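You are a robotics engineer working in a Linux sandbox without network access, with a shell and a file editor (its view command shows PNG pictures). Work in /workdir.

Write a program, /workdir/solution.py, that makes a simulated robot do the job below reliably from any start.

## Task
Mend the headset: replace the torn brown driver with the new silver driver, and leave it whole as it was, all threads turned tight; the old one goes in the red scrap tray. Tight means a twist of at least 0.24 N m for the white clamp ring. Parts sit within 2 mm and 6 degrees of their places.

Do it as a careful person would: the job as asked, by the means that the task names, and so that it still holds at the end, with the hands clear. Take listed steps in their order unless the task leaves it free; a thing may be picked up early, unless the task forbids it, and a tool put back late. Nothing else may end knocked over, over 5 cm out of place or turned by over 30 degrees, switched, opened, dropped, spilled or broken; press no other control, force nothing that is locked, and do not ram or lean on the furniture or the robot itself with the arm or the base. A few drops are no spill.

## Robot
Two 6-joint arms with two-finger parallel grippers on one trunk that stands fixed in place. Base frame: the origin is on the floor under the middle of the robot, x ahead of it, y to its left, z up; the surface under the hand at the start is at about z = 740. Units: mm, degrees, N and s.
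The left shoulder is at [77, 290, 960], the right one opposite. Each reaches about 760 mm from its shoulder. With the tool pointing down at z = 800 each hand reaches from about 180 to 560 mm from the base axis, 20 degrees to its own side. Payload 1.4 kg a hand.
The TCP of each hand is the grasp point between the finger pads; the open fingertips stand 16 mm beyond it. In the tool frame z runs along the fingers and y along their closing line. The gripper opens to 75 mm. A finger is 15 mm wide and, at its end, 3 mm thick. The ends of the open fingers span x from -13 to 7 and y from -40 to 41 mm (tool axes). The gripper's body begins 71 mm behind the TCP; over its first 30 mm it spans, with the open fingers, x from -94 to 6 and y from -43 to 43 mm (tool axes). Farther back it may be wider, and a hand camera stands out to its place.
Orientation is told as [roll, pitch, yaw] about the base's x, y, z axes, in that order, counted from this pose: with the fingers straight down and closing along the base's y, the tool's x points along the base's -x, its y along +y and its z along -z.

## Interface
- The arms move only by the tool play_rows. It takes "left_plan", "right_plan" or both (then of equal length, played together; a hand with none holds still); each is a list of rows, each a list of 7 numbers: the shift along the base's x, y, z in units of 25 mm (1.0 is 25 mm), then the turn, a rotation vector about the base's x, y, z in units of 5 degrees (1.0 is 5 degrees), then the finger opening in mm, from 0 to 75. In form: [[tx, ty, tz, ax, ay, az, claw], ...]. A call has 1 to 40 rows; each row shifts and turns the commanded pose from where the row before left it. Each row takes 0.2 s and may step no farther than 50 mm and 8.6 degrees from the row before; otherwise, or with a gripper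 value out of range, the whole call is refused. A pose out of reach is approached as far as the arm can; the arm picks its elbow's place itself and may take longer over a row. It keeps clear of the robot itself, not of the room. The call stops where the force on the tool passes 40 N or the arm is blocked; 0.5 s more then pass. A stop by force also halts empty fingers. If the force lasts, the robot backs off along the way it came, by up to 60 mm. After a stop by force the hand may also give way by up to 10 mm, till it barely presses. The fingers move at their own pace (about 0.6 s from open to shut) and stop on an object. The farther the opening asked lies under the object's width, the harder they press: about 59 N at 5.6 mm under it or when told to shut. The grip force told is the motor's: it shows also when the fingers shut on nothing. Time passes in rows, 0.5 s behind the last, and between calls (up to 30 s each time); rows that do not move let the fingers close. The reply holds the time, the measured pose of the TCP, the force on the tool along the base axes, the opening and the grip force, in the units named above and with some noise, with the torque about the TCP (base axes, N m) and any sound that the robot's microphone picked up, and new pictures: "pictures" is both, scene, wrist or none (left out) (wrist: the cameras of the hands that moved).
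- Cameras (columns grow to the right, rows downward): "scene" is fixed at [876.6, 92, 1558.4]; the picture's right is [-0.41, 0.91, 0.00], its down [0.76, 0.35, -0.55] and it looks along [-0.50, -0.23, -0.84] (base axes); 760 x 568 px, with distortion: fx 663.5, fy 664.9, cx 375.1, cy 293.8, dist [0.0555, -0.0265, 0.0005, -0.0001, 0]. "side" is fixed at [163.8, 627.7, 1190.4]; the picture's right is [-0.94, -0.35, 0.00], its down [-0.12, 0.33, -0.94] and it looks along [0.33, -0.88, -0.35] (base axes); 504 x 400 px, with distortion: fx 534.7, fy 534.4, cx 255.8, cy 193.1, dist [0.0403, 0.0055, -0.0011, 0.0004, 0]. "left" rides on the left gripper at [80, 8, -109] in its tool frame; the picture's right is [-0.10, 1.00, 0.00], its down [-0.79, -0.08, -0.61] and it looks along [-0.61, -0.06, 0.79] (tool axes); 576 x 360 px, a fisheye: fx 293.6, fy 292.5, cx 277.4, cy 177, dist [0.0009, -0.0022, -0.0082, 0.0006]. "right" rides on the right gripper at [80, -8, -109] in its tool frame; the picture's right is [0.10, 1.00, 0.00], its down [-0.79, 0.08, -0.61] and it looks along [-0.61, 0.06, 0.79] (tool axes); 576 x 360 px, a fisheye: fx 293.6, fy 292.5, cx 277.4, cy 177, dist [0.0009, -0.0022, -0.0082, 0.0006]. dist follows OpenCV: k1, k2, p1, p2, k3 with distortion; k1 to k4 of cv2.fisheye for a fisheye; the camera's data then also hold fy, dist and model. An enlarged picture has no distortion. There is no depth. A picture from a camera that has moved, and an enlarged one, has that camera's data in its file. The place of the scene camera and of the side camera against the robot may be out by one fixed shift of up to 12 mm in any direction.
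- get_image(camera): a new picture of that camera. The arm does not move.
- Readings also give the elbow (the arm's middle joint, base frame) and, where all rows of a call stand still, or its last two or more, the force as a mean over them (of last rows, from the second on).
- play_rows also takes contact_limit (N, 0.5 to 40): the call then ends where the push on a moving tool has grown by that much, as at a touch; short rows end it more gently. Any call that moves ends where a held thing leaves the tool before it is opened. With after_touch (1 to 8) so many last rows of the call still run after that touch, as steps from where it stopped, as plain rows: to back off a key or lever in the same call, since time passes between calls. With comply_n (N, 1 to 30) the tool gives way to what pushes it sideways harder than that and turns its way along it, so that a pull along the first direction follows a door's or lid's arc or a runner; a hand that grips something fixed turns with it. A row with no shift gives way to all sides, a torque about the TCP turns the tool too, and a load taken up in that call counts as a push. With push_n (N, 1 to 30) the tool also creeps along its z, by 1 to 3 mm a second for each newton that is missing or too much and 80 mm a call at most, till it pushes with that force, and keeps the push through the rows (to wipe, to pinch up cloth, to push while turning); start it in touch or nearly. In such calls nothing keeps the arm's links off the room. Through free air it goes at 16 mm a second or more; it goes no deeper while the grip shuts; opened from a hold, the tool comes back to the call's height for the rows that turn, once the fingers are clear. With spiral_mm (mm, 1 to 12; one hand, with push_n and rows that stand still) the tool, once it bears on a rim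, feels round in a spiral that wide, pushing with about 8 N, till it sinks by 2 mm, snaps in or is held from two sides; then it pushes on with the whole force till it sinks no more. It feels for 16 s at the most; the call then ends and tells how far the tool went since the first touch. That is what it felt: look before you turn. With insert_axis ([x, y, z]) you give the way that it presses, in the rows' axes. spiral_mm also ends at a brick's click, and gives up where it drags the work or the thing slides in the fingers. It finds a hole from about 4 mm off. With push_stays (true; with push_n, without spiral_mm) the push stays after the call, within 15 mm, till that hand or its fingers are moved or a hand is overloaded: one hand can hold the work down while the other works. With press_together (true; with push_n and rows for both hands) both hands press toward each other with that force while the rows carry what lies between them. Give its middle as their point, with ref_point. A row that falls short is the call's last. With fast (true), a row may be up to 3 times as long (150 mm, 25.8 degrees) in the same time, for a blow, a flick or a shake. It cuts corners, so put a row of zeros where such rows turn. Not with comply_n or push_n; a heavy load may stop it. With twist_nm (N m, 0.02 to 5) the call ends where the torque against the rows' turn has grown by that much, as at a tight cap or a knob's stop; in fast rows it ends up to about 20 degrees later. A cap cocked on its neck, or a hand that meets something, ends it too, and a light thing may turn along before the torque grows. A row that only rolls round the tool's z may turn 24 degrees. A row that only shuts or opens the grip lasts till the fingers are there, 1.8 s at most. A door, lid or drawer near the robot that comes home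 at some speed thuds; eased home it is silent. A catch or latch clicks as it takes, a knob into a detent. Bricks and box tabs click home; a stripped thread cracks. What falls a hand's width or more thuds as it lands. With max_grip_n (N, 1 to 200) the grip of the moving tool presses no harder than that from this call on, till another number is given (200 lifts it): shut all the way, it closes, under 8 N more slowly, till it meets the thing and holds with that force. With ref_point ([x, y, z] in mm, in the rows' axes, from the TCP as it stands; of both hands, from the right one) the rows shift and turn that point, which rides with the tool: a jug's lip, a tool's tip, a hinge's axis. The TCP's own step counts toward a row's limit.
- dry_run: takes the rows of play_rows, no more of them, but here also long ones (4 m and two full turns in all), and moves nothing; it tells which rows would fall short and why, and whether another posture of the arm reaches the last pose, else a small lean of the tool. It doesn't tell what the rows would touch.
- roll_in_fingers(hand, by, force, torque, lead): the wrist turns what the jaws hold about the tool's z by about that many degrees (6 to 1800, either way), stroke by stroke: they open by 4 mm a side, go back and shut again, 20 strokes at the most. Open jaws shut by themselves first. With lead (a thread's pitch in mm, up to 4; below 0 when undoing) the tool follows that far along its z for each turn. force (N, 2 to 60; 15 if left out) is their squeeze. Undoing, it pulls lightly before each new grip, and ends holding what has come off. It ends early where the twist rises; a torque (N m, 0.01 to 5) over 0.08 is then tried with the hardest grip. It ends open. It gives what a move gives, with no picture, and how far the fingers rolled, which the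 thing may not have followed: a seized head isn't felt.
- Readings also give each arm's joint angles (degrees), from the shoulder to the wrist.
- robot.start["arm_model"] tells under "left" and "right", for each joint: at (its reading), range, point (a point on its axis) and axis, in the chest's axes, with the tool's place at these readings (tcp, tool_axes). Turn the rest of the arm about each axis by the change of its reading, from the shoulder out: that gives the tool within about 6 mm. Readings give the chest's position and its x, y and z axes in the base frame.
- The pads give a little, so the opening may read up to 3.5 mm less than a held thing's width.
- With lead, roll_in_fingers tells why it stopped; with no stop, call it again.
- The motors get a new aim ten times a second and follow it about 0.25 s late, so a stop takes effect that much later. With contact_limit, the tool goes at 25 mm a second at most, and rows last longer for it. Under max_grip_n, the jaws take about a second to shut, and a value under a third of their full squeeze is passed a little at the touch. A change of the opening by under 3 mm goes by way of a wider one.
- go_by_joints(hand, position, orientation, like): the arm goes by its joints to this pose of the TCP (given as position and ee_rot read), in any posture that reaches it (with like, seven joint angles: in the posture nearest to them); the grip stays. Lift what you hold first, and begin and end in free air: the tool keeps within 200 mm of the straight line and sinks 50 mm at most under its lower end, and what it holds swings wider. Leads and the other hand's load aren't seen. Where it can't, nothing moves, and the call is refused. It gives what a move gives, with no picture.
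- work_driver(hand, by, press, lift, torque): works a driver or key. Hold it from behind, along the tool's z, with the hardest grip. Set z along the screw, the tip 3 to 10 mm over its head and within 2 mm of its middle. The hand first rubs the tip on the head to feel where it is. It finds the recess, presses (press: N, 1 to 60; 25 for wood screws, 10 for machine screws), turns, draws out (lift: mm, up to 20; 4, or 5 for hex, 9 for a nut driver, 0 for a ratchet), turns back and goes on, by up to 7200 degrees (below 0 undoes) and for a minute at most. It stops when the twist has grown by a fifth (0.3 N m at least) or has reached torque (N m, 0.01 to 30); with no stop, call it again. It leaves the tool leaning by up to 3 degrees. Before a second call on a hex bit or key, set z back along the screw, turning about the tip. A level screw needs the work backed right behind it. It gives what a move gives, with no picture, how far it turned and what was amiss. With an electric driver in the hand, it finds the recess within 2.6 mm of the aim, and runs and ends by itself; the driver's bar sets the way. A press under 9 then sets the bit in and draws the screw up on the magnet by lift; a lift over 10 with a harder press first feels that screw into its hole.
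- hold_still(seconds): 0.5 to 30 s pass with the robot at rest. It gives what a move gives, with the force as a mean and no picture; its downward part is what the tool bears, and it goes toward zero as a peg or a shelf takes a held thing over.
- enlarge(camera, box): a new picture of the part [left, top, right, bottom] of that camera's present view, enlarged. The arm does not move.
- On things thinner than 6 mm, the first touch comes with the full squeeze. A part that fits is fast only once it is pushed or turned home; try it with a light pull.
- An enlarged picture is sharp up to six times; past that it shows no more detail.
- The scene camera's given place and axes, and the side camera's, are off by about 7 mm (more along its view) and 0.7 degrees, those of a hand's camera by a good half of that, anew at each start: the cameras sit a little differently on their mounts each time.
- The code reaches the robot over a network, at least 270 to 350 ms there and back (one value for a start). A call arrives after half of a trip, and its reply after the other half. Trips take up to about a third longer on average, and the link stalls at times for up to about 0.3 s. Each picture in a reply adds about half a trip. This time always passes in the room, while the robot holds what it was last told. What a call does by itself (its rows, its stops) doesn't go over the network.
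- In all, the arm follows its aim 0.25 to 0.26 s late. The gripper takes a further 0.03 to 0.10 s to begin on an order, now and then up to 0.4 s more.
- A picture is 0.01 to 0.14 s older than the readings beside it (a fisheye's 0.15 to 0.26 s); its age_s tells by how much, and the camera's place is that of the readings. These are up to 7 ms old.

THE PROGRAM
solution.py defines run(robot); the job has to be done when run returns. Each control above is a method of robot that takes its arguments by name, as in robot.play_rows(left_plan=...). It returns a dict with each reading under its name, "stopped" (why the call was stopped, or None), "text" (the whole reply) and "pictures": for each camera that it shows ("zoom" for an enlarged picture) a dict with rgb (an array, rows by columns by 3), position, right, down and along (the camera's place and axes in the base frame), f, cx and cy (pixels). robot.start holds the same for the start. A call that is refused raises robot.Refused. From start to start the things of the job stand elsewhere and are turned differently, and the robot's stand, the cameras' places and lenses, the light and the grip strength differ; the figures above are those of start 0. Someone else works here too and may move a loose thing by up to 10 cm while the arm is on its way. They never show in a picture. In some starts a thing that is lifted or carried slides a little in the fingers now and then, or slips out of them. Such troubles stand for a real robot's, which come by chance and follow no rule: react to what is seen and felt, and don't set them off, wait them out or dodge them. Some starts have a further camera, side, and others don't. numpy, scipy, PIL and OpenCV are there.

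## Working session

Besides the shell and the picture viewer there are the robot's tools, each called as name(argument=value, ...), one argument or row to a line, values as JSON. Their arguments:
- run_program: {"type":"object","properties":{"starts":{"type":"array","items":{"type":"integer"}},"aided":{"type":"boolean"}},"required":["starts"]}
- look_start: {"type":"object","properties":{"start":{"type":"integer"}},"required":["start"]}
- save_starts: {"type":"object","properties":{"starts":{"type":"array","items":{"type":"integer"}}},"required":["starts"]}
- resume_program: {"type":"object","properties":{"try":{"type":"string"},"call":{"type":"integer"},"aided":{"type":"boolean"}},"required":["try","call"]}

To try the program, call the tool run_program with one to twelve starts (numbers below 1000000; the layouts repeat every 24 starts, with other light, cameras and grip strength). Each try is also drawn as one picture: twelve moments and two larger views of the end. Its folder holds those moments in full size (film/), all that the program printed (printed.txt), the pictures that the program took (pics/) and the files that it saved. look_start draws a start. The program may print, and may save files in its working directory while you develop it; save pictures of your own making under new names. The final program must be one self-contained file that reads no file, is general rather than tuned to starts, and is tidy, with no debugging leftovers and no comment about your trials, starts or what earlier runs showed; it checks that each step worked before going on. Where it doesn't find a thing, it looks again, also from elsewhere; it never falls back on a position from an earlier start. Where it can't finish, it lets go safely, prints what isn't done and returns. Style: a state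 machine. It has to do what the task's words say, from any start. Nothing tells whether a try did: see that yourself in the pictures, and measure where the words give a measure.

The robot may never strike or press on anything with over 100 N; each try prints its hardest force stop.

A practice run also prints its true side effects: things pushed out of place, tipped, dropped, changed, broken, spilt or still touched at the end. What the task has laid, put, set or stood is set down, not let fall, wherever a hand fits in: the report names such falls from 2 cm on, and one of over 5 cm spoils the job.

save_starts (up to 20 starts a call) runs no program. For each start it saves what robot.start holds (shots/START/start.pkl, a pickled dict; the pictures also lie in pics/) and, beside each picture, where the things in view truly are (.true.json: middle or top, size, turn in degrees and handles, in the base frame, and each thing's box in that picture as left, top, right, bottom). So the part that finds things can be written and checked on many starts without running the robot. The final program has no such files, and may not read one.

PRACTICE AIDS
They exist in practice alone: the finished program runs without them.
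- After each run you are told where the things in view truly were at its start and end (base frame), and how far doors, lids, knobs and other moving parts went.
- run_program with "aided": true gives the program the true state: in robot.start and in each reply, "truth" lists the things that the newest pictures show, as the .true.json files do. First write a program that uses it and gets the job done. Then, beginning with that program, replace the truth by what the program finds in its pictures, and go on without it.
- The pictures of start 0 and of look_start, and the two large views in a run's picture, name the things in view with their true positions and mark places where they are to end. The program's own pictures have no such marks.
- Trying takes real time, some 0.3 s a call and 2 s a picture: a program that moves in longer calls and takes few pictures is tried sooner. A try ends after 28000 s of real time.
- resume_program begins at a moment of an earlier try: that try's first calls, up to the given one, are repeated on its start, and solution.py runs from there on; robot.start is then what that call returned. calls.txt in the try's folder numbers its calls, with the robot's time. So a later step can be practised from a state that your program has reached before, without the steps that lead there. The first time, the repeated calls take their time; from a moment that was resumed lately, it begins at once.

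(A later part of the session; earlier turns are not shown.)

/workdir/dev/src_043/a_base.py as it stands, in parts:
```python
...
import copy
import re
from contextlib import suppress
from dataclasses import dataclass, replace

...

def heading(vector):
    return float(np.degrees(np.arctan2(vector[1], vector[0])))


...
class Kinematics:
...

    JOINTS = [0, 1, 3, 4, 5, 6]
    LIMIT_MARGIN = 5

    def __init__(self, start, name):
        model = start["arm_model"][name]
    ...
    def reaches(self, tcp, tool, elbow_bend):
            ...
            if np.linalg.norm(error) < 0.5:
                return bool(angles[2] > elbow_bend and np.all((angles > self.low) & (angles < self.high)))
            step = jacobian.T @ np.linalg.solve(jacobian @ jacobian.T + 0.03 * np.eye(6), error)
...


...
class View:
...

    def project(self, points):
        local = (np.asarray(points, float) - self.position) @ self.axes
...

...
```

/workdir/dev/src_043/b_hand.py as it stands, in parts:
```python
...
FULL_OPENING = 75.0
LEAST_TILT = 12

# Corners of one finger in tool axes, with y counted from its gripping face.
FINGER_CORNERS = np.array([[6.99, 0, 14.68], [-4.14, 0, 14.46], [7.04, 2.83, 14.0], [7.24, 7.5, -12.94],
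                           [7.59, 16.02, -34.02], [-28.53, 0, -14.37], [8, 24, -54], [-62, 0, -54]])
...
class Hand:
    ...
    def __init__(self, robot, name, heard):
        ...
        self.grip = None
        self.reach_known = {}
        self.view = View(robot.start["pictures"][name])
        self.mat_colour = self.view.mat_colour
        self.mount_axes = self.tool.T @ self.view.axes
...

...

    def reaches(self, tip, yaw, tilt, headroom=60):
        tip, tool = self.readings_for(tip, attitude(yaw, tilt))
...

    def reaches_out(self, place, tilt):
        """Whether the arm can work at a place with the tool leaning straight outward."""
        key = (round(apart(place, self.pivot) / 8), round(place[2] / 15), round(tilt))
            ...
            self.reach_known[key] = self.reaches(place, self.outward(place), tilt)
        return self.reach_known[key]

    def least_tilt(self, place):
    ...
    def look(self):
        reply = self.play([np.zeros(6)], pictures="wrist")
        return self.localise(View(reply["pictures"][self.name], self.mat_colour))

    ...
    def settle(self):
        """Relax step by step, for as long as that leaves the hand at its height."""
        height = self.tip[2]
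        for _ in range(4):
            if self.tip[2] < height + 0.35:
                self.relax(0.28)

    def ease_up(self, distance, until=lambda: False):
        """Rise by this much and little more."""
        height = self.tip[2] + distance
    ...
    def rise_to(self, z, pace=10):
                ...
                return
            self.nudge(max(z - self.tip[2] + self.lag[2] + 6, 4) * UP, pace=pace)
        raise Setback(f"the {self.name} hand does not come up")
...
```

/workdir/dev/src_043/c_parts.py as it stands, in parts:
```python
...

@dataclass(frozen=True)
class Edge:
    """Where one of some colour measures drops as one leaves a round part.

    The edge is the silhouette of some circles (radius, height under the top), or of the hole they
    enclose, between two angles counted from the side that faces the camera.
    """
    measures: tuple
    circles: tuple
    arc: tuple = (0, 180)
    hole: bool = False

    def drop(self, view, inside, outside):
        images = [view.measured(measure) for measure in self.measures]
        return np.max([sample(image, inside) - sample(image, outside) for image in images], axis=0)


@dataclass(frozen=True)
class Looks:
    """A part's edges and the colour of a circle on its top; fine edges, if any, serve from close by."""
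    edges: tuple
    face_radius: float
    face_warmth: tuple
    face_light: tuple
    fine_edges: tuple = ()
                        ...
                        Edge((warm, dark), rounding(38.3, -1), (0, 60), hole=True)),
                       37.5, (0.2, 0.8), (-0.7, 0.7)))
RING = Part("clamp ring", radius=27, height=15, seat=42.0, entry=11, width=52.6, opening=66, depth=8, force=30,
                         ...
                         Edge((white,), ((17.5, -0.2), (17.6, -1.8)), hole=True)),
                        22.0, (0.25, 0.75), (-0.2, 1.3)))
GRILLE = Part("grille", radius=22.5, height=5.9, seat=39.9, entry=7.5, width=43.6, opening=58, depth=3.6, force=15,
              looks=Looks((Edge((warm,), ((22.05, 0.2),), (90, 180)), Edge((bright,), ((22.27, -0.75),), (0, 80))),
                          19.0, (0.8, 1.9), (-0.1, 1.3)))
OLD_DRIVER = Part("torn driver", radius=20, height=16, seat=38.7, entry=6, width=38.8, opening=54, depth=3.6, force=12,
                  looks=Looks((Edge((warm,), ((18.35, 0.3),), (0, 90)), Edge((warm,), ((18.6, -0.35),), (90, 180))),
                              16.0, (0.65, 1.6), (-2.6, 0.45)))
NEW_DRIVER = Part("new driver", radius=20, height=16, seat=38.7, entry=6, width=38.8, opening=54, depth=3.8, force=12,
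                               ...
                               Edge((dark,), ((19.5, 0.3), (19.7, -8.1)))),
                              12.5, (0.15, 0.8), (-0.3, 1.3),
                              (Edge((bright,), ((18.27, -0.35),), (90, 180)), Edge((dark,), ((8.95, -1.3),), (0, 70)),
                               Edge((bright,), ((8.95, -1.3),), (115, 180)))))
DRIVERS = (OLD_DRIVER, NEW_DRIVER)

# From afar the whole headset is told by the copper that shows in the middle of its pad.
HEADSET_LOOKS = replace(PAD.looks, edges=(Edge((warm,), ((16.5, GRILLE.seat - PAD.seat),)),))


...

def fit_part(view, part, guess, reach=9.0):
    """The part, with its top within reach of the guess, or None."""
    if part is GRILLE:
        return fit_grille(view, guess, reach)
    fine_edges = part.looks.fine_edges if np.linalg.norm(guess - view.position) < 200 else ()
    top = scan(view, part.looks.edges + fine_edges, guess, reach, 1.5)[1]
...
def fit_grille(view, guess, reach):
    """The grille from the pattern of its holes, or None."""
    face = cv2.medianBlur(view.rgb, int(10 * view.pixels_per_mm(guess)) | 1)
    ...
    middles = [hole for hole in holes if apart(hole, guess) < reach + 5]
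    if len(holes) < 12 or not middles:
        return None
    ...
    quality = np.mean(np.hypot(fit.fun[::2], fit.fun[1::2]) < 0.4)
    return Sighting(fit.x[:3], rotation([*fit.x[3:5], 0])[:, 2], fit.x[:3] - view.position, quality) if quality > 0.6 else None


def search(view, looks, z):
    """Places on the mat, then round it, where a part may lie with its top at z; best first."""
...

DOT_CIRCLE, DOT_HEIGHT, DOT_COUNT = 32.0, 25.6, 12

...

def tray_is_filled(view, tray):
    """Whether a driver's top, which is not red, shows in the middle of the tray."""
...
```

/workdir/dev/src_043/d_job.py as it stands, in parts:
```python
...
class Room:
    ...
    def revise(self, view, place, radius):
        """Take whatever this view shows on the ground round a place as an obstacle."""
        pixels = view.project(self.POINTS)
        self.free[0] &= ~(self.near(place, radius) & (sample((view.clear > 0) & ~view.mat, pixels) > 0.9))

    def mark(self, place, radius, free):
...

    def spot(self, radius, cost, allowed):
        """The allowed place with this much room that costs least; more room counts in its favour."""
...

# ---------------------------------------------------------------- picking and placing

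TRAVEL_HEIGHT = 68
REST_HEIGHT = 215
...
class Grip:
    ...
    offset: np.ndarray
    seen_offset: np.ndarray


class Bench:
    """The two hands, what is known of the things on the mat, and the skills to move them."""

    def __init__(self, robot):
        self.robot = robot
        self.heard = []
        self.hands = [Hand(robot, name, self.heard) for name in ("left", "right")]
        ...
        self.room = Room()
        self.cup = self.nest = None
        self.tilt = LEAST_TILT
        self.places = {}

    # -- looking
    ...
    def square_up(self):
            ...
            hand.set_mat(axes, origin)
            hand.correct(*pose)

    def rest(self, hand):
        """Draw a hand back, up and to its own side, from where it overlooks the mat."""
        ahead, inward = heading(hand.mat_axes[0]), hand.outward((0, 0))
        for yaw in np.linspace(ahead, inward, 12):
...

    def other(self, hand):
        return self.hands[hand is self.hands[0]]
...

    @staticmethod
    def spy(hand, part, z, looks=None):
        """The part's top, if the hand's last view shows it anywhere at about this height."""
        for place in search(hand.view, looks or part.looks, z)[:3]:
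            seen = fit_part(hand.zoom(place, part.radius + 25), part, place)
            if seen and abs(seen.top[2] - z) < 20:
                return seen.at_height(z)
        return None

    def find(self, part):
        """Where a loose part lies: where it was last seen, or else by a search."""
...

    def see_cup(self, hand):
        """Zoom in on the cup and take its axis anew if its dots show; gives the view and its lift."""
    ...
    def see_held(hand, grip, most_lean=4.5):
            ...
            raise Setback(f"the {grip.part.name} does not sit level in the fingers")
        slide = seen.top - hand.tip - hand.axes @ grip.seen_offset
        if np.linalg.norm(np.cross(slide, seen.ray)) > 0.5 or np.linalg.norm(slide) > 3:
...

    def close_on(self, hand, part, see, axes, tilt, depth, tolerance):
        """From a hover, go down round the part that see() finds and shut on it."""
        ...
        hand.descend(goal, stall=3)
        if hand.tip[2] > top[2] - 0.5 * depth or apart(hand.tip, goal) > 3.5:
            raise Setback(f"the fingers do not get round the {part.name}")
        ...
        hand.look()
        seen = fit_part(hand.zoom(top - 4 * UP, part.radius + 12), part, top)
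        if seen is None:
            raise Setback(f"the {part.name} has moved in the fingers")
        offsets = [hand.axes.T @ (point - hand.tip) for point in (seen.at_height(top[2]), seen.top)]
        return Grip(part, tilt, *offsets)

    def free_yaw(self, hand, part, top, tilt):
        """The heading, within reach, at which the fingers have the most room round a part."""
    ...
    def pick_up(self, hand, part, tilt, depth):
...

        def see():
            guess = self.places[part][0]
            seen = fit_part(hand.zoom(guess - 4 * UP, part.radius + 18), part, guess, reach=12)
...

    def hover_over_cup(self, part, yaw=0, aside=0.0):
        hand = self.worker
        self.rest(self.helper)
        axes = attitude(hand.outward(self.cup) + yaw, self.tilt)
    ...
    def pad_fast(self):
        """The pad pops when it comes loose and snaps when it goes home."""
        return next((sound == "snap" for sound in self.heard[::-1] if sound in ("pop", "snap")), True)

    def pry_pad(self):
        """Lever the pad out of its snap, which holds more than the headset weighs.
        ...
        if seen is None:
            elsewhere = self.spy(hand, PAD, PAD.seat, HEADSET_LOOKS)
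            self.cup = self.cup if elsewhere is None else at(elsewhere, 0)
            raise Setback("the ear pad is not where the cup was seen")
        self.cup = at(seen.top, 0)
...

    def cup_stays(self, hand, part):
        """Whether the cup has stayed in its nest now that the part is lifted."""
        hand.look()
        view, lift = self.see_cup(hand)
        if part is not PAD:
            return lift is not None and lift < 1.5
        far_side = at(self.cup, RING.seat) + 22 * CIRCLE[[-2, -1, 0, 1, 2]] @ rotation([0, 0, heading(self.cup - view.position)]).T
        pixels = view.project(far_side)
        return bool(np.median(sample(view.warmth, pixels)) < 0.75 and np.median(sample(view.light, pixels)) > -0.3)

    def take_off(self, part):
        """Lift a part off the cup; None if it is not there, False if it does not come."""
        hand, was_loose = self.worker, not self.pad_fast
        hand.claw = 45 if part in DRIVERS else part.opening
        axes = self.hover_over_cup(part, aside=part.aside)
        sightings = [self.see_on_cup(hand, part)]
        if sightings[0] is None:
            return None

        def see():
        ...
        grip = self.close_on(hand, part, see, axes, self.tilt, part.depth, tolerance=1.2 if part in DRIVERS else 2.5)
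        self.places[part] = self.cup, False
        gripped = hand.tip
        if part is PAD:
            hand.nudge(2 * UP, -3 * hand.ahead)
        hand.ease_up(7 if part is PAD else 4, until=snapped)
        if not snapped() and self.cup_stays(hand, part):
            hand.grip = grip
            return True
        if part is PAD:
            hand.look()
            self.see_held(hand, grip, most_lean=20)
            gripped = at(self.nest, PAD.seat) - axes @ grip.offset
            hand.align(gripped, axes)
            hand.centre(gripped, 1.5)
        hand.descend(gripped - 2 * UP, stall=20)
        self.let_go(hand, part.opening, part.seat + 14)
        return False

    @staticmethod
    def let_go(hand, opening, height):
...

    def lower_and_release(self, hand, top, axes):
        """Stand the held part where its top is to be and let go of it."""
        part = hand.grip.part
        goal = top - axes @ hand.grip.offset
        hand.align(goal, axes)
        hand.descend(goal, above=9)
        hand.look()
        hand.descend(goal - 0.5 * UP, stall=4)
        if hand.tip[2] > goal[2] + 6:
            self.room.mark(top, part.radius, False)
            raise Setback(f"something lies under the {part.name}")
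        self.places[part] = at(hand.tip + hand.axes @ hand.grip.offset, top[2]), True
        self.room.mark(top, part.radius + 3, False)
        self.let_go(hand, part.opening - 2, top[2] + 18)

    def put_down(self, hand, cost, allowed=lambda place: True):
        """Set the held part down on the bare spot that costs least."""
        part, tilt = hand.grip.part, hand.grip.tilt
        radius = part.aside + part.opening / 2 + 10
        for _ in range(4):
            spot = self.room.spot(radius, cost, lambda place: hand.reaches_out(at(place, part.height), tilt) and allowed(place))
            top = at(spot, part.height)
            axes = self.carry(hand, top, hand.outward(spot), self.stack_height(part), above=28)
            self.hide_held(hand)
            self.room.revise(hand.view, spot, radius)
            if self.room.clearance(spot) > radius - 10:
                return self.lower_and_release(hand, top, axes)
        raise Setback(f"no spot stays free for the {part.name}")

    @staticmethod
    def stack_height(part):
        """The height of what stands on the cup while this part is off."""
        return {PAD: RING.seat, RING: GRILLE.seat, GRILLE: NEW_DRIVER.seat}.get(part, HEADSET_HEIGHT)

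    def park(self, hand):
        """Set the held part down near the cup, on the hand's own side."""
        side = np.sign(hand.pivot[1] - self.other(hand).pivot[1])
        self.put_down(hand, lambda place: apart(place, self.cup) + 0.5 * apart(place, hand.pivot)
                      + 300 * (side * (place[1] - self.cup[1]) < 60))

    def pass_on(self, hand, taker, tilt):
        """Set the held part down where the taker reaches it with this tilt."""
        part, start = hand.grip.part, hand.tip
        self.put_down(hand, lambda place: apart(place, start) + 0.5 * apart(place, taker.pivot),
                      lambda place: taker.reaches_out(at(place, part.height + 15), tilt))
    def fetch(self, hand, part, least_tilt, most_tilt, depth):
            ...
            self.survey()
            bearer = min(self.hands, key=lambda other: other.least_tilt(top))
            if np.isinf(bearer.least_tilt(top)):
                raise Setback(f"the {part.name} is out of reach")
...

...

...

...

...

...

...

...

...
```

```bash
cd /workdir/dev; cat > e1.py <<'EOF'
from sub import *
A,B,C,D=['src/'+n for n in ('a_base.py','b_hand.py','c_parts.py','d_job.py')]
sub(A,
('''def heading(vector):''','''def leaning(axis):
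    """The least rotation that takes the vertical to this axis."""
    return rotation(np.degrees(np.cross(UP, axis)) / np.sinc(np.arccos(min(1.0, axis[2])) / np.pi))


def heading(vector):'''),
('''    LIMIT_MARGIN = 5
''','''    LIMIT_MARGIN = 5
    MOST_ELBOW_BEND = 146
'''),
('''                return bool(angles[2] > elbow_bend and np.all((angles > self.low) & (angles < self.high)))''',
 '''                within_limits = np.all((angles > self.low) & (angles < self.high))
                return bool(within_limits and elbow_bend < angles[2] < self.MOST_ELBOW_BEND)'''),
('''    def project(self, points):''','''    def levelled(self, axis, point):
        """The view turned about a point, so that a thing with this axis seems to lie level."""
        back = leaning(axis).T
        return self.posed(back @ self.axes, point + back @ (self.position - point))

    def project(self, points):'''),
)
sub(B,
('''LEAST_TILT = 12
''','''LEAST_TILT = 12
REST_HEIGHT = 215
ELBOW_ROOM = 215
'''),
('''        self.reach_known = {}
''','''        self.reach_known = {}
        self.keep_off = None
'''),
('''    def reaches(self, tip, yaw, tilt, headroom=60):''','''    def rest_pose(self):
        """Drawn back, up and to its own side, but not beyond the mat, which it overlooks from there."""
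        outmost = heading(self.mat_axes[0]) + (20 if self.name == "left" else -20)
        for yaw in np.linspace(outmost, self.outward((0, 0)), 20):
            tip = at(self.pivot + 240 * rotation([0, 0, yaw])[:, 0], REST_HEIGHT)
            if abs(tip[1]) < MAT_HALF[1] - 55 and tip[0] < 40:
                break
        return tip, attitude(np.clip(heading(-tip), yaw - 30, yaw + 30), LEAST_TILT)

    def reaches(self, tip, yaw, tilt, headroom=60):'''),
('''        """Whether the arm can work at a place with the tool leaning straight outward."""''',
 '''        """Whether the arm can work at a place, clear of the other arm, with the tool leaning outward."""'''),
('''        return self.reach_known[key]
''','''        return self.reach_known[key] and apart(place, self.keep_off) > ELBOW_ROOM
'''),
('''        reply = self.play([np.zeros(6)], pictures="wrist")
''','''        """Localise by a new picture; as that is older than the readings, the arm has to stand still."""
        for _ in range(3):
            before = self.tcp
            reply = self.play([np.zeros(6)], pictures="wrist")
            if np.linalg.norm(self.tcp - before) < 1:
                break
'''),
('''        """Relax step by step, for as long as that leaves the hand at its height."""
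        height = self.tip[2]
        for _ in range(4):
            if self.tip[2] < height + 0.35:
                self.relax(0.28)
''','''        """Relax step by step, for as long as that leaves the hand at its height."""
        height = self.tip[2]
        if self.lag[2] <= 2:
            self.nudge(1.5 * UP)
        for _ in range(4):
            if self.tip[2] < height + 0.35:
                self.relax(0.28)
'''),
('''            self.nudge(max(z - self.tip[2] + self.lag[2] + 6, 4) * UP, pace=pace)''',
 '''            self.nudge((z - self.tip[2] + max(self.lag[2], 0) + 5) * UP, pace=pace)'''),
)
sub(C,
('''37.5, (0.2, 0.8), (-0.7, 0.7)))''','''37.5, (0.15, 0.8), (-1.2, 0.7)))'''),
('''22.0, (0.25, 0.75), (-0.2, 1.3)))''','''22.0, (0.25, 0.75), (-0.7, 1.3)))'''),
('''12.5, (0.15, 0.8), (-0.3, 1.3),''','''12.5, (0.15, 0.8), (-0.7, 1.3),'''),
('''19.0, (0.8, 1.9), (-0.1, 1.3)))''','''19.0, (0.8, 1.9), (-0.7, 1.3)))'''),
('''DRIVERS = (OLD_DRIVER, NEW_DRIVER)
''','''DRIVERS = (OLD_DRIVER, NEW_DRIVER)

LEVEL = (UP,)
ANY_LEAN = (UP, *(rotation(lean * way)[:, 2] for lean, step in ((16, 6), (32, 4)) for way in CIRCLE[::step]))
'''),
('''def fit_part(view, part, guess, reach=9.0):
    """The part, with its top within reach of the guess, or None."""
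    if part is GRILLE:
        return fit_grille(view, guess, reach)
''','''def fit_part(view, part, guess, reach=9.0, leans=LEVEL):
    """The part, with its top within reach of the guess and its axis near one of these; or None."""
    sightings = []
    for axis in leans:
        level, turn = view.levelled(axis, guess), leaning(axis)
        seen = fit_grille(level, guess, reach) if part is GRILLE else fit_edges(level, part, guess, reach)
        if seen:
            sightings.append(Sighting(guess + turn @ (seen.top - guess), turn @ seen.axis, turn @ seen.ray, seen.quality))
    return max(sightings, key=lambda seen: seen.quality - seen.lean / 1000, default=None)


def fit_edges(view, part, guess, reach):
    """A nearly level part from its edges, or None."""
'''),
('''    """The grille from the pattern of its holes, or None."""''','''    """The nearly level grille from the pattern of its holes, or None."""'''),
('''    if len(holes) < 12 or not middles:''','''    if len(holes) < 10 or not middles:'''),
('''    return Sighting(fit.x[:3], rotation([*fit.x[3:5], 0])[:, 2], fit.x[:3] - view.position, quality) if quality > 0.6 else None''',
 '''    if quality < 0.5:
        return None
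    return Sighting(fit.x[:3], rotation([*fit.x[3:5], 0])[:, 2], fit.x[:3] - view.position, quality)'''),
)
between(C,'def search(view','DOT_CIRCLE, DOT_HEIGHT','''def search(view, looks, heights, leans):
    """Places on the mat, then round it, where a part's top may be at about these heights; best first."""
    found = []
    tiles = [plane_points(np.arange(-175, 176, 50), np.arange(-425, 426, 50), z).reshape(-1, 3) for z in heights]
    for middle in np.vstack(tiles):
        pixels = view.project(middle + plane_points(*[np.arange(-30, 31, 6)] * 2, 0))
        for axis in leans if sample((view.clear > 0) & ~view.mat, pixels).mean() > 0.04 else ():
            level = view.levelled(axis, middle)
            score, top = scan(level, looks.edges, middle, 25, 2.5)
            if score > 0.25 and face_matches(level, looks, top):
                found.append((score, middle + leaning(axis) @ (top - middle)))
    places = []
    for _, top in sorted(found, key=lambda entry: (-ground(entry[1]), -entry[0])):
        if not any(in_line(view, top, other) for other in places):
            places.append(top)
    return places


def in_line(view, a, b):
    """Whether two points show at nearly the same place in a view."""
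    return np.linalg.norm(view.project(a) - view.project(b)) < 15 * view.pixels_per_mm(a)


''')
s=open(C).read(); i=s.index('def tray_is_filled'); open(C,'w').write(s[:i]+'''@dataclass
class Tray:
    middle: np.ndarray
    axes: np.ndarray

    def is_filled(self, view):
        """Whether as much as a driver's top, which is not red, shows between the tray's walls."""
        inside = plane_points(*[np.arange(-half, half + 1) for half in TRAY_HALF - 5], TRAY_HEIGHT - 2)
        pixels = view.project(self.middle + inside @ self.axes.T)
        return sample(~red(view) & (view.clear > 0), pixels).sum() > 0.65 * np.pi * OLD_DRIVER.radius ** 2


def find_tray(view):
    """The red tray, or None.  Its footprint is red both at its foot and at its rim."""
    votes = np.where(red(view), 1.0, -1.0) * view.clear

    def evidence(points):
        return np.min([sample(votes, view.project(points + z * UP)) for z in (1, TRAY_HEIGHT - 1)], axis=0)

    middle = np.zeros(3)
    for reach, cell in ((520, 8), (110, 2.5)):
        score, axes, middle = best_rectangle(evidence, TRAY_HALF - 2, middle, reach, cell)
    return Tray(at(middle, ground(middle)), axes) if score > 0.3 else None
''')
EOF
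python3 e1.py; python3 build.py; cat t_tray.py; grep -B8 -A3 "== check_tray" ../runs/043_start47/log.txt | cut -c1-150 | head -14
```

```text
import sol,dbg,sys,numpy as np,cv2,re,glob
from sol import *
from mont import mont
ims=[];ns=[]
for run in sorted(glob.glob('/workdir/runs/04[03]_*'))+sorted(glob.glob('/workdir/runs/038_*')):
    L=open(run+'/log.txt').read()
    m=re.search(r'== check_tray.*\n\s+\[(\d+)\] look',L)
    if not m: continue
    v=dbg.load(sol,f'{run}/v{int(m[1]):04d}w.pkl'); t=find_tray(v)
    if t is None: print(run,None); continue
    points = (t + plane_points(*[np.arange(-36, 37, 2)] * 2, TRAY_HEIGHT - 2)).reshape(-1, 3)
    points = points[np.linalg.norm(points[:, :2] - t[:2], axis=1) < 36]
    print(run[-11:],t,sample(~red(v) & (v.clear > 0), v.project(points)).mean().round(2),sample(v.clear, v.project(points)).mean().round(2))
    c=v.project(t).astype(int); im=v.rgb[:,:,::-1].copy(); im[(v.clear==0)]//=2
    ims.append(cv2.resize(im[max(c[1]-60,0):c[1]+60,c[0]-60:c[0]+60],(300,300))); ns.append(run[-11:])
mont(ims,5,'m.png',0.8,ns)
    [447] shut 12 w=39.0 moved=[0. 0. 0.] lag=[ 0.6 -0.2  1.5]
    [448] look r  tip=[-20.4 -41.4   6.9] rpy=[ -0.3 -18.8  42.8] jump=[-0.1  0.2 -0. ] n=[162] w=39.0
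      fit torn driver: guess=[-20.6 -42.3  16. ] top=[-23.6 -44.1  18.4] at_h=[-21.2 -41.4  16. ] lean=0.9 q=1.00
    [454] look r  tip=[  43.4 -244.4   49.6] rpy=[  0.1 -19.   19.8] jump=[1.  3.6 1.5] n=[240] w=39.0
    [461] descend () {'above': 9} ok=True steps=5 tip-goal=[ 0.2 -0.2  9.9]
    [462] look r  tip=[  39.1 -251.6   21.1] rpy=[ -0.  -18.   19.5] jump=[0.1 0.3 0.5] n=[189] w=39.0
    [466] descend () {'stall': 4} ok=True steps=4 tip-goal=[ 0.4 -0.   0.5]
check tray
    == check_tray at call 470, t=672.8, real 01:54:10
    [474] look r  tip=[-193.8 -334.5  215.8] rpy=[ -0.9 -12.8  49.1] jump=[ 1.2 -1.5 -0.1] n=[330, 335] w=74.6
scrap old driver
    == scrap_old_driver at call 474, t=679.7, real 01:54:20
```

```bash
cd /workdir/dev; cat > e2.py <<'EOF'
from sub import *
A,B,C,D=['src/'+n for n in ('a_base.py','b_hand.py','c_parts.py','d_job.py')]
sub(C,('16.0, (0.65, 1.6), (-2.6, 0.45)))','16.0, (0.6, 1.6), (-2.6, 0.45)))'))
sub(A,('import re\nfrom contextlib','import re\nfrom collections import Counter\nfrom contextlib'))
sub(D,
('''        """Take whatever this view shows on the ground round a place as an obstacle."""
        pixels = view.project(self.POINTS)
        self.free[0] &= ~(self.near(place, radius) & (sample((view.clear > 0) & ~view.mat, pixels) > 0.9))
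''','''        """Take whatever this view shows round a place, other than the mat in any shade, as an obstacle."""
        covered = sample((view.clear > 0) & (view.warmth > 0.22), view.project(self.POINTS)) > 0.9
        self.free[0] &= ~(self.near(place, radius) & covered)
'''),
('''REST_HEIGHT = 215
''','''STRAY_HEIGHT = 105
'''),
('''    seen_offset: np.ndarray

''','''    seen_offset: np.ndarray
    lean: float

    @property
    def droop(self):
        """How much lower the part hangs because it leans."""
        return self.part.radius * np.sin(np.radians(max(self.lean - 2, 0)))

'''),
('''        self.cup = self.nest = None
        self.tilt = LEAST_TILT
        self.places = {}
''','''        self.cup = self.nest = self.tray = None
        self.tilt = LEAST_TILT
        self.on_cup = {PAD, RING, GRILLE, OLD_DRIVER}
        self.places = {}   # the tops of the parts that lie loose
        self.lost = {}     # parts that have gone missing, and near which place
'''),
('''            hand.correct(*pose)

''','''            hand.correct(*pose)
        for hand in self.hands:
            hand.keep_off = self.other(hand).rest_pose()[0]

'''),
)
between(D,'    def spot(self','\n\n# ---------------------------------------------------------------- picking','''    def spot(self, least, wanted, cost, allowed):
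        """The allowed place that costs least, counting in what it lacks of the wanted room."""
        places, clearances = self.POINTS[::2, ::2].reshape(-1, 3), self.clearances()[::2, ::2].ravel()
        costs = [cost(place) - 4 * min(room, wanted + 15) + 60 * max(wanted - room, 0) if room >= least else np.inf
                 for place, room in zip(places, clearances)]
        for index in np.argsort(costs)[:np.isfinite(costs).sum()]:
            if allowed(places[index]):
                return places[index]
        raise Setback("there is no free spot within reach")
''')
between(D,'    def rest(self, hand)','    def other(self','''    @staticmethod
    def rest(hand):
        tip, axes = hand.rest_pose()
        if np.linalg.norm(tip - hand.tip) > 25:
            hand.rise_to(TRAVEL_HEIGHT)
            hand.claw = hand.claw if hand.grip else FULL_OPENING
            hand.move(tip, axes, pace=25)

''')
between(D,'    @staticmethod\n    def spy','    def see_cup','''    def spy(self, hand, part, heights, leans=LEVEL, looks=None):
        """The part, if the hand's last view shows it anywhere at about one of these heights."""
        others = [top for other, top in self.places.items() if other is not part]
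        places = [place for place in search(hand.view, looks or part.looks, heights, leans)
                  if not any(in_line(hand.view, place, other) for other in others)]
        for place in places[:4]:
            seen = fit_part(hand.zoom(place, part.radius + 25), part, place, leans=leans)
            if seen and max(place[2] - 25, part.height - 24) < seen.top[2] < place[2] + 20:
                return seen
        return None

    def find(self, part):
        """Where a loose part lies: where it was last seen, or else by a search."""
        if part not in self.places:
            views = (self.spy(hand, part, [part.height]) for hand in self.overviews(self.helper.pivot))
            seen = next(filter(None, views), None)
            if seen is None:
                self.lose(part, self.helper.pivot, "is not to be seen")
            self.places[part] = seen.at_height(part.height)
        return self.places[part]

    def lose(self, part, place, how):
        """Note that a part has gone missing near a place, and break off the step."""
        self.on_cup.discard(part)
        self.places.pop(part, None)
        self.lost[part] = place
        raise Setback(f"the {part.name} {how}")

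    def find_tray(self):
        views = (find_tray(hand.view) for hand in self.overviews(self.helper.pivot))
        self.tray = next(filter(None, views), None)
        if self.tray is None:
            raise Setback("the scrap tray is not to be seen")

    def nearest_hand(self, place):
        """The hand that works at a place with the least tilt, and that tilt."""
        hand = min(self.hands, key=lambda hand: (hand.least_tilt(place), apart(hand.pivot, place)))
        if np.isinf(hand.least_tilt(place)):
            raise Setback("no hand reaches there")
        return hand, hand.least_tilt(place)

    def tray_is_filled(self):
        """Look into the tray from right over it."""
        for _ in range(2):
            hand, tilt = self.nearest_hand(self.tray.middle + TRAY_HEIGHT * UP)
            self.rest(self.other(hand))
            hand.claw = FULL_OPENING
            hand.hover(at(self.tray.middle, 72), attitude(hand.outward(self.tray.middle), tilt), TRAVEL_HEIGHT)
            tray = find_tray(hand.view)
            if tray and apart(tray.middle, self.tray.middle) < 25:
                return tray.is_filled(hand.view)
            self.find_tray()
        return False

''')
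between(D,'    @staticmethod\n    def see_held','        slide = seen.top','''    @staticmethod
    def see_held(hand, grip):
        """Follow a part that has slid or tipped in the fingers."""
        top = hand.tip + hand.axes @ grip.offset
        view = hand.zoom(top - 4 * UP, grip.part.radius + 12)
        seen = fit_part(view, grip.part, top) or fit_part(view, grip.part, top, leans=ANY_LEAN)
        if seen is None:
            raise Setback(f"the {grip.part.name} is not seen in the fingers")
        grip.lean = seen.lean
''')
sub(D,
('''    def close_on(self, hand, part, see, axes, tilt, depth, tolerance):''','''    def close_on(self, hand, part, see, axes, tilt, depth, tolerance=2.5, leans=LEVEL):'''),
('''        if hand.tip[2] > top[2] - 0.5 * depth or''','''        if hand.tip[2] > top[2] - 0.5 * part.depth or'''),
('''part.radius + 12), part, top)
        if seen is None:
            raise Setback(f"the {part.name} has moved in the fingers")''','''part.radius + 12), part, top, leans=leans)
        if seen is None:
            raise Setback(f"the {part.name} has moved in the fingers")'''),
('return Grip(part, tilt, *offsets)','return Grip(part, tilt, *offsets, seen.lean)'),
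)
between(D,'    def free_yaw','    def hover_over_cup','''    def free_yaw(self, hand, part, top, tilt, axis=UP):
        """The heading, within reach, at which the fingers close level on a part and have room round it."""
        self.room.mark(top, part.radius + 4, True)
        half = part.opening / 2
        prints = np.vstack([plane_points(range(-10, 23, 4), part.aside + side * (half + np.arange(0, 10, 3)), 0)
                            for side in (-1, 1)])
        outward = hand.outward(top)

        def cost(turn):
            axes = rotation([0, 0, outward + turn])
            return 200 * self.room.crowding(top + prints @ axes.T) + 1500 * abs(axes[:, 1] @ axis) + abs(turn) / 3

        turns = sorted(range(-90, 91, 10), key=cost)
        return outward + next((turn for turn in turns if hand.reaches(top, outward + turn, tilt, 40)), 0)

    def pick_up(self, hand, part, tilt, depth):
        """Take a loose part from where it lies flat."""
        top = self.find(part)

        def see():
            guess = self.places[part]
            seen = fit_part(hand.zoom(guess - 4 * UP, part.radius + 18), part, guess, reach=12)
            if seen is None or not self.lies_flat(part, seen):
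                self.lose(part, guess, "no longer lies where it did")
            self.places[part] = seen.at_height(part.height + ground(seen.top))
            return self.places[part]

        self.rest(self.other(hand))
        hand.claw = part.opening
        yaw = hand.outward(top)
        hand.hover(self.grip_point(part, top, attitude(yaw, tilt), -30), attitude(yaw, tilt), TRAVEL_HEIGHT)
        top = see()
        self.room.add(hand.view)
        best = self.free_yaw(hand, part, top, tilt)
        axes = attitude(best, tilt)
        if abs(best - yaw) > 5:
            hand.hover(self.grip_point(part, top, axes, -30), axes, 0)
        hand.grip = self.close_on(hand, part, see, axes, tilt, depth)
        del self.places[part]

    @staticmethod
    def lies_flat(part, seen):
        return seen.lean < 4.5 and abs(seen.top[2] - ground(seen.top) - part.height) < 5

    def retrieve(self, part):
        """Search for a lost part, wherever and however it lies.  One that lies on something is laid flat."""
        heights = part.height + np.array([4, 20, 36])
        views = (self.spy(hand, part, heights[:1]) or self.spy(hand, part, heights, ANY_LEAN)
                 for hand in self.overviews(self.lost[part]))
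        seen = next(filter(None, views), None)
        if seen is None:
            raise Setback(f"the {part.name} is not to be seen")
        hand, tilt = self.nearest_hand(seen.top)

        def see():
            nonlocal seen
            seen = fit_part(hand.zoom(seen.top - 4 * UP, part.radius + 22), part, seen.top, 15, ANY_LEAN)
            if seen is None:
                raise Setback(f"the {part.name} is not where it seemed to be")
            self.lost[part] = seen.top
            return seen.top

        def hover(yaw):
            hand.hover(self.grip_point(part, seen.top, attitude(yaw, tilt), -40), attitude(yaw, tilt), TRAVEL_HEIGHT)
            return attitude(yaw, tilt)

        self.rest(self.other(hand))
        hand.claw = part.opening
        hover(hand.outward(seen.top))
        top = see()
        if self.lies_flat(part, seen):
            self.room.mark(top, part.radius + 3, False)
            self.places[part] = seen.at_height(part.height + ground(top))
        elif apart(top, self.cup) < 6 and top[2] < part.seat + 7 and seen.lean < 8:
            self.on_cup.add(part)
        else:
            axes = hover(self.free_yaw(hand, part, top, tilt, seen.axis))
            depth = min(0.4 * part.height + 4, PAD.depth, top[2] - ground(top) - 3)
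            hand.grip = self.close_on(hand, part, see, axes, tilt, depth, leans=ANY_LEAN)
        del self.lost[part]
        if hand.grip:
            self.park(hand)

''')
between(D,'    def pry_pad','        hand = self.worker\n        hand.claw = PRY',open(D).read().split('    def pry_pad')[1].split('        hand = self.worker\n        hand.claw = PRY')[0].join(['    def pry_pad','']))
sub(D,
('''            elsewhere = self.spy(hand, PAD, PAD.seat, HEADSET_LOOKS)
            self.cup = self.cup if elsewhere is None else at(elsewhere, 0)
''','''            elsewhere = self.spy(hand, PAD, [PAD.seat], looks=HEADSET_LOOKS)
            if elsewhere is None and self.nest is not None:
                self.lose(PAD, self.cup, "has left the cup")
            self.cup = self.cup if elsewhere is None else at(elsewhere.at_height(PAD.seat), 0)
'''),
('''        """The pad pops when it comes loose and snaps when it goes home."""''',
 '''        """The pad pops when it comes loose and snaps when it goes home; a pull on it tells the same."""'''),
)
between(D,'    def cup_stays','        def see():\n            seen = sightings','''    def cup_stays(self, hand, part):
        """Whether the cup has stayed in its nest now that the part is lifted."""
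        hand.look()
        view, lift = self.see_cup(hand)
        if part is not PAD:
            return lift is not None and lift < 1.5
        grille = fit_part(view, GRILLE, at(self.cup, GRILLE.seat + 2))
        return grille is None or grille.top[2] < GRILLE.seat + 2.8

    def take_off(self, part):
        """Lift a part off the cup; tells whether it came."""
        hand, was_loose = self.worker, not self.pad_fast
        hand.claw = 45 if part in DRIVERS else part.opening
        axes = self.hover_over_cup(part, aside=part.aside)
        sightings = [self.see_on_cup(hand, part)]
        if sightings[0] is None:
            self.lose(part, self.cup, "is not seen on the cup")

''')
between(D,'        self.places[part] = self.cup, False\n        gripped','        hand.descend(gripped - 2','''        gripped = hand.tip
        if part is PAD:
            hand.nudge(2 * UP, -3 * hand.ahead)
        hand.ease_up(7 if part is PAD else 4, until=snapped)
        came = not snapped() and self.cup_stays(hand, part)
        if part is PAD:
            self.heard.append("pop" if came else "snap")
        if came:
            hand.grip = grip
            self.on_cup.remove(part)
            return True
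        if part is PAD:
            hand.look()
            self.see_held(hand, grip)
            gripped = at(self.nest, PAD.seat) - axes @ grip.offset
            hand.align(gripped, axes)
            hand.centre(gripped, 1.5)
''')
between(D,'    @staticmethod\n    def carry','    @staticmethod\n    def hide_held','''    def carry(self, hand, top, yaw, above):
        """Bring the held part over the place for its top, passing over the headset."""
        grip = hand.grip
        axes = attitude(yaw, grip.tilt)
        offset = axes @ grip.offset
        over = max([HEADSET_HEIGHT, *(part.seat for part in self.on_cup)])
        self.rest(self.other(hand))
        hand.hover(top - offset + (above + grip.droop) * UP, axes, over + 8 + grip.part.height + grip.droop - offset[2])
        if abs(hand.opening - grip.part.width) > 4:
            raise Setback(f"the {grip.part.name} has slipped")
        return axes

''')
between(D,'    def lower_and_release','    def pass_on','''    def lower_and_release(self, hand, top, axes):
        """Stand the held part where its top is to be and let go of it."""
        grip, part = hand.grip, hand.grip.part
        goal = top + grip.droop * UP - axes @ grip.offset
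        hand.align(goal, axes)
        hand.descend(goal, above=9)
        hand.look()
        hand.descend(goal - 0.5 * UP, stall=4)
        if hand.tip[2] > goal[2] + 6:
            hand.look()
            self.see_held(hand, grip)
        self.room.mark(top, part.radius + 3, False)
        reached = hand.tip + hand.axes @ grip.offset
        if reached[2] > top[2] + grip.droop + 6:
            raise Setback(f"something lies under the {part.name}")
        self.places[part] = at(reached, top[2])
        self.let_go(hand, part.opening - 2, top[2] + 18)

    def put_down(self, hand, cost, allowed=lambda place: True):
        """Set the held part down on the bare spot that costs least."""
        part, tilt = hand.grip.part, hand.grip.tilt
        wanted = part.aside + part.opening / 2 + 10
        for _ in range(4):
            spot = self.room.spot(part.radius + 7, wanted, cost,
                                  lambda place: hand.reaches_out(at(place, part.height), tilt) and allowed(place))
            top, room = at(spot, part.height), self.room.clearance(spot)
            axes = self.carry(hand, top, hand.outward(spot), above=28)
            self.hide_held(hand)
            self.room.revise(hand.view, spot, wanted)
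            if self.room.clearance(spot) >= min(room, wanted - 8):
                return self.lower_and_release(hand, top, axes)
        raise Setback(f"no spot stays free for the {part.name}")

    def park(self, hand):
        """Set the held part down near the cup, on the hand's own side."""
        side = np.sign(hand.pivot[1] - self.other(hand).pivot[1])
        self.put_down(hand, lambda place: apart(place, self.cup) + 0.5 * max(apart(place, hand.pivot), 280)
                      + 300 * (side * (place[1] - self.cup[1]) < 60))

''')
sub(D,
('''        self.put_down(hand, lambda place: apart(place, start) + 0.5 * apart(place, taker.pivot),''',
 '''        self.put_down(hand, lambda place: max(apart(place, each.pivot) for each in self.hands) + 0.3 * apart(place, start),'''),
('''        """Set the held part down where the taker reaches it with this tilt."""''','''        """Set the held part down where the taker reaches it with this tilt, and neither arm has to stretch."""'''),
('''            bearer = min(self.hands, key=lambda other: other.least_tilt(top))
            if np.isinf(bearer.least_tilt(top)):
                raise Setback(f"the {part.name} is out of reach")
            self.pick_up(bearer, part, bearer.least_tilt(top), max(part.depth, 0.4 * part.height))
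''','''            bearer, tilt = self.nearest_hand(top)
            self.pick_up(bearer, part, tilt, max(part.depth, 0.4 * part.height))
'''),
('''            self.let_go(hand, part.opening, TRAVEL_HEIGHT)
            raise Setback("the fingers sit too deep''','''            self.places[part] = hand.tip + hand.axes @ hand.grip.offset
            self.let_go(hand, part.opening, TRAVEL_HEIGHT)
            raise Setback("the fingers sit too deep'''),
('''            self.see_held(hand, hand.grip)
            return at(''','''            self.see_held(hand, hand.grip)
            if hand.grip.lean > 4.5:
                raise Setback(f"the {part.name} does not sit level in the fingers")
            return at('''),
('''hand.outward(self.cup), self.stack_height(part),
                              above=part.entry + 20)''','''hand.outward(self.cup), above=part.entry + 20)'''),
('''        self.places[part] = self.cup, False
        self.let_go(hand, part.width +''','''        self.on_cup.add(part)
        self.let_go(hand, part.width +'''),
('''        """How far a part on the cup is from its seat, in mm and in degrees; None if it is not there."""''','''        """How far a part on the cup is from its seat, in mm and in degrees."""'''),
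('''        return seen and (apart(seen.at_height(part.seat), self.cup), seen.lean)''','''        if seen is None:
            self.lose(part, self.cup, "is not seen on the cup")
        return np.array([apart(seen.at_height(part.seat), self.cup), seen.lean])'''),
('''        seen = self.see_on_cup(hand, RING)
        if seen is None:
            raise Setback("the clamp ring is not on the cup")
        goal''','''        if self.see_on_cup(hand, RING) is None:
            raise Setback("the clamp ring is not seen on the cup")
        goal'''),
)
s=open(D).read(); i=s.index('class Job(Bench)'); open(D,'w').write(s[:i]+'''class Job(Bench):
    """The state machine: each state does a step, checks it and returns the next state.

    A state that meets a setback is followed by the state recover, and then taken up again.
    """

    TRIES = 10

    def __init__(self, robot):
        super().__init__(robot)
        self.interrupted = None
        self.tries = Counter()
        self.unscrewed, self.to_unscrew = 0.0, THREAD_TURN
        self.done = {"take the torn driver out": False, "put the torn driver in the tray": False,
                     "fit the new driver": False, "fit the grille": False,
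                     "tighten the clamp ring": False, "fit the ear pad": False}

    def run(self):
        state = self.get_bearings
        while state is not None:
            name = state.__name__.replace("_", " ")
            self.tries[name] += 1
            if self.tries[name] > self.TRIES:
                print(f"Giving up at: {name}")
                break
            try:
                print(name)
                state = state()
            except (Setback, self.robot.Refused) as setback:
                print(f"  setback: {setback}")
                self.interrupted = self.interrupted if state == self.recover else state
                state = self.recover
        for hand in self.hands if self.located else ():
            self.withdraw(hand)
        missing = [step for step, done in self.done.items() if not done]
        print("Not done: " + "; ".join(missing) if missing else "The headset is mended.")

    def empty(self, hand):
        """Set down what a hand still holds, open it and lift it clear."""
        if hand.grip and abs(hand.opening - hand.grip.part.width) > 4:
            self.lost[hand.grip.part], hand.grip = hand.tip, None
        if hand.grip and self.is_down_on_cup(hand):
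            self.leave_on_cup(hand)
        if hand.grip:
            self.park(hand)
        height = STRAY_HEIGHT if self.lost else TRAVEL_HEIGHT
        if hand.tip[2] < height - 2:
            self.let_go(hand, max(hand.claw, hand.opening + 10), height)

    def withdraw(self, hand):
        """Leave the hand empty and clear of the work; what finds no spot is lowered where it is."""
        with suppress(Setback, self.robot.Refused):
            self.empty(hand)
        with suppress(Setback, self.robot.Refused):
            if hand.grip:
                hand.descend(at(hand.tip, 0), stall=4)
                self.let_go(hand, hand.grip.part.opening, STRAY_HEIGHT)
            self.rest(hand)

    # -- states

    def recover(self):
        for hand in self.hands if self.located else ():
            self.empty(hand)
        if OLD_DRIVER in self.lost and self.tray and self.tray_is_filled():
            del self.lost[OLD_DRIVER]
            self.interrupted = self.check_tray
        for part in list(self.lost):
            self.retrieve(part)
        del self.tries["recover"]
        return self.interrupted

    def get_bearings(self):
        if not self.located:
            self.locate_hands()
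        for hand in self.hands:
            self.rest(hand)
        for hand in self.hands:
            if hand.look():
                self.room.add(hand.view)
        self.square_up()
        views = (self.spy(hand, PAD, [PAD.seat], looks=HEADSET_LOOKS) for hand in self.overviews(np.zeros(3)))
        pad = next(filter(None, views), None)
        if pad is None:
            raise Setback("the headset is not to be seen")
        self.cup = at(pad.at_height(PAD.seat), 0)
        self.worker, self.tilt = self.nearest_hand(at(self.cup, 35))
        self.helper = self.other(self.worker)
        return self.loosen_pad

    def loosen_pad(self):
        for _ in range(4):
            if PAD in self.on_cup and self.pad_fast:
                self.pry_pad()
        return self.take_pad_off

    def remove(self, part):
        """Take a part off the cup and set it aside, unless it is off; tells whether it is off now."""
        if part in self.on_cup and self.take_off(part):
            self.park(self.worker)
        return part not in self.on_cup

    def take_pad_off(self):
        return self.unscrew_ring if self.remove(PAD) else self.loosen_pad

    def unscrew_ring(self):
        while RING in self.on_cup and self.unscrewed < self.to_unscrew:
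            self.unscrewed += max(self.stroke(+1, 180), 20)
        return self.take_ring_off

    def take_ring_off(self):
        if self.remove(RING):
            return self.fit_grille if self.done["fit the new driver"] else self.take_grille_off
        self.to_unscrew = self.unscrewed + 100
        return self.unscrew_ring

    def take_grille_off(self):
        if not self.remove(GRILLE):
            raise Setback("the grille sticks")
        return self.take_old_driver_out

    def take_old_driver_out(self):
        if OLD_DRIVER in self.on_cup:
            if not self.take_off(OLD_DRIVER):
                raise Setback("the torn driver sticks")
            self.pass_on(self.worker, self.helper, MOST_SEATING_TILT)
        self.done["take the torn driver out"] = True
        return self.scrap_old_driver

    def scrap_old_driver(self):
        self.find_tray()
        height = (TRAY_FLOOR + OLD_DRIVER.height) * UP
        hand, tilt = self.nearest_hand(self.tray.middle + height)
        self.fetch(hand, OLD_DRIVER, tilt, tilt + 14, 0.4 * OLD_DRIVER.height)
        for _ in range(3):
            middle = self.tray.middle
            axes = self.carry(hand, middle + height, hand.outward(middle), above=34)
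            self.hide_held(hand)
            tray = find_tray(hand.view)
            if tray is None:
                break
            self.tray = tray
            if apart(tray.middle, middle) < 10:
                self.lower_and_release(hand, tray.middle + height, axes)
                return self.check_tray
        raise Setback("the scrap tray is no longer where it was")

    def check_tray(self):
        if self.tray_is_filled():
            self.done["put the torn driver in the tray"] = True
            return self.fit_new_driver
        self.places.pop(OLD_DRIVER, None)
        self.lost[OLD_DRIVER], self.interrupted = self.tray.middle, self.scrap_old_driver
        return self.recover

    def fit(self, part, limits, rise=0.0):
        """Put a part on the cup unless it sits there; one that sits badly is taken off again."""
        if part not in self.on_cup:
            self.put_on(part, rise)
        misfit = self.seating(part)
        if np.any(misfit > limits):
            self.remove(part)
            raise Setback(f"the {part.name} sat {misfit[0]:.1f} mm and {misfit[1]:.1f} degrees off its seat")

    def fit_new_driver(self):
        self.fit(NEW_DRIVER, limits=(1.6, 3.5))
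        self.done["fit the new driver"] = True
        return self.fit_grille

    def fit_grille(self):
        self.fit(GRILLE, limits=(2.0, 2.5))
        self.done["fit the grille"] = True
        return self.set_ring_on

    def set_ring_on(self):
        self.fit(RING, limits=(THREAD_RISE + 3, 5), rise=THREAD_RISE)
        return self.tighten_ring

    def tighten_ring(self):
        hand, twists, turned = self.worker, [], 0.0

        def tight():
            running = np.clip(np.median(twists), 0.05, 0.35) if twists else 0.15
            return bool(twists) and twists[-1] > running + TIGHT_TWIST

        def feel():
            twists.append(hand.twist)
            return tight()

        if RING not in self.on_cup:
            return self.set_ring_on
        while not tight() and turned < 1400:
            turned += max(self.stroke(-1, 40 if turned < 420 else 10, feel), 20)
        if tight() and np.all(self.seating(RING) < (1.6, 3)):
            self.done["tighten the clamp ring"] = True
            return self.fit_pad
        print("  the clamp ring has not gone down tight; it is taken off again")
        self.unscrewed, self.to_unscrew = 0.0, min(turned, THREAD_TURN) + 100
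        return self.unscrew_ring

    def fit_pad(self):
        if PAD not in self.on_cup:
            self.put_on(PAD)
        for yaw in (0, 45, -45):
            if not self.pad_fast:
                self.press_pad(yaw)
        if not self.pad_fast and self.remove(PAD):
            raise Setback("the ear pad has not gone home")
        if not any(np.all(self.seating(PAD, yaw) < (2.5, 3)) for yaw in (0, 30, -30)):
            self.pry_pad()
            self.remove(PAD)
            raise Setback("the ear pad sat askew")
        self.done["fit the ear pad"] = True
        return None


def run(robot):
    Job(robot).run()
''')
EOF
python3 e2.py && python3 build.py && python3 -m pyflakes sol.py; grep -n "def pry_pad" -A8 src/d_job.py; grep -n "self.places\[" src/d_job.py
```

```text
376:    def pry_pad(self):
377-        """Lever the pad out of its snap, which holds more than the headset weighs.
378-
379-        One fingertip stands inside the clamp ring and keeps the cup down.  The other finger grips
380-        the pad's outside and lifts it as the hand rolls towards the headband.
381-        """
382-        hand = self.worker
383-        hand.claw = PRY_OPENING
384-        side = np.sign(self.cup @ attitude(hand.outward(self.cup), 0)[:, 1])
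184:            self.places[part] = seen.at_height(part.height)
185:        return self.places[part]
300:            guess = self.places[part]
304:            self.places[part] = seen.at_height(part.height + ground(seen.top))
305:            return self.places[part]
318:        del self.places[part]
352:            self.places[part] = seen.at_height(part.height + ground(top))
509:        self.places[part] = at(reached, top[2])
557:            self.places[part] = hand.tip + hand.axes @ hand.grip.offset
python3.13: No module named pyflakes
```

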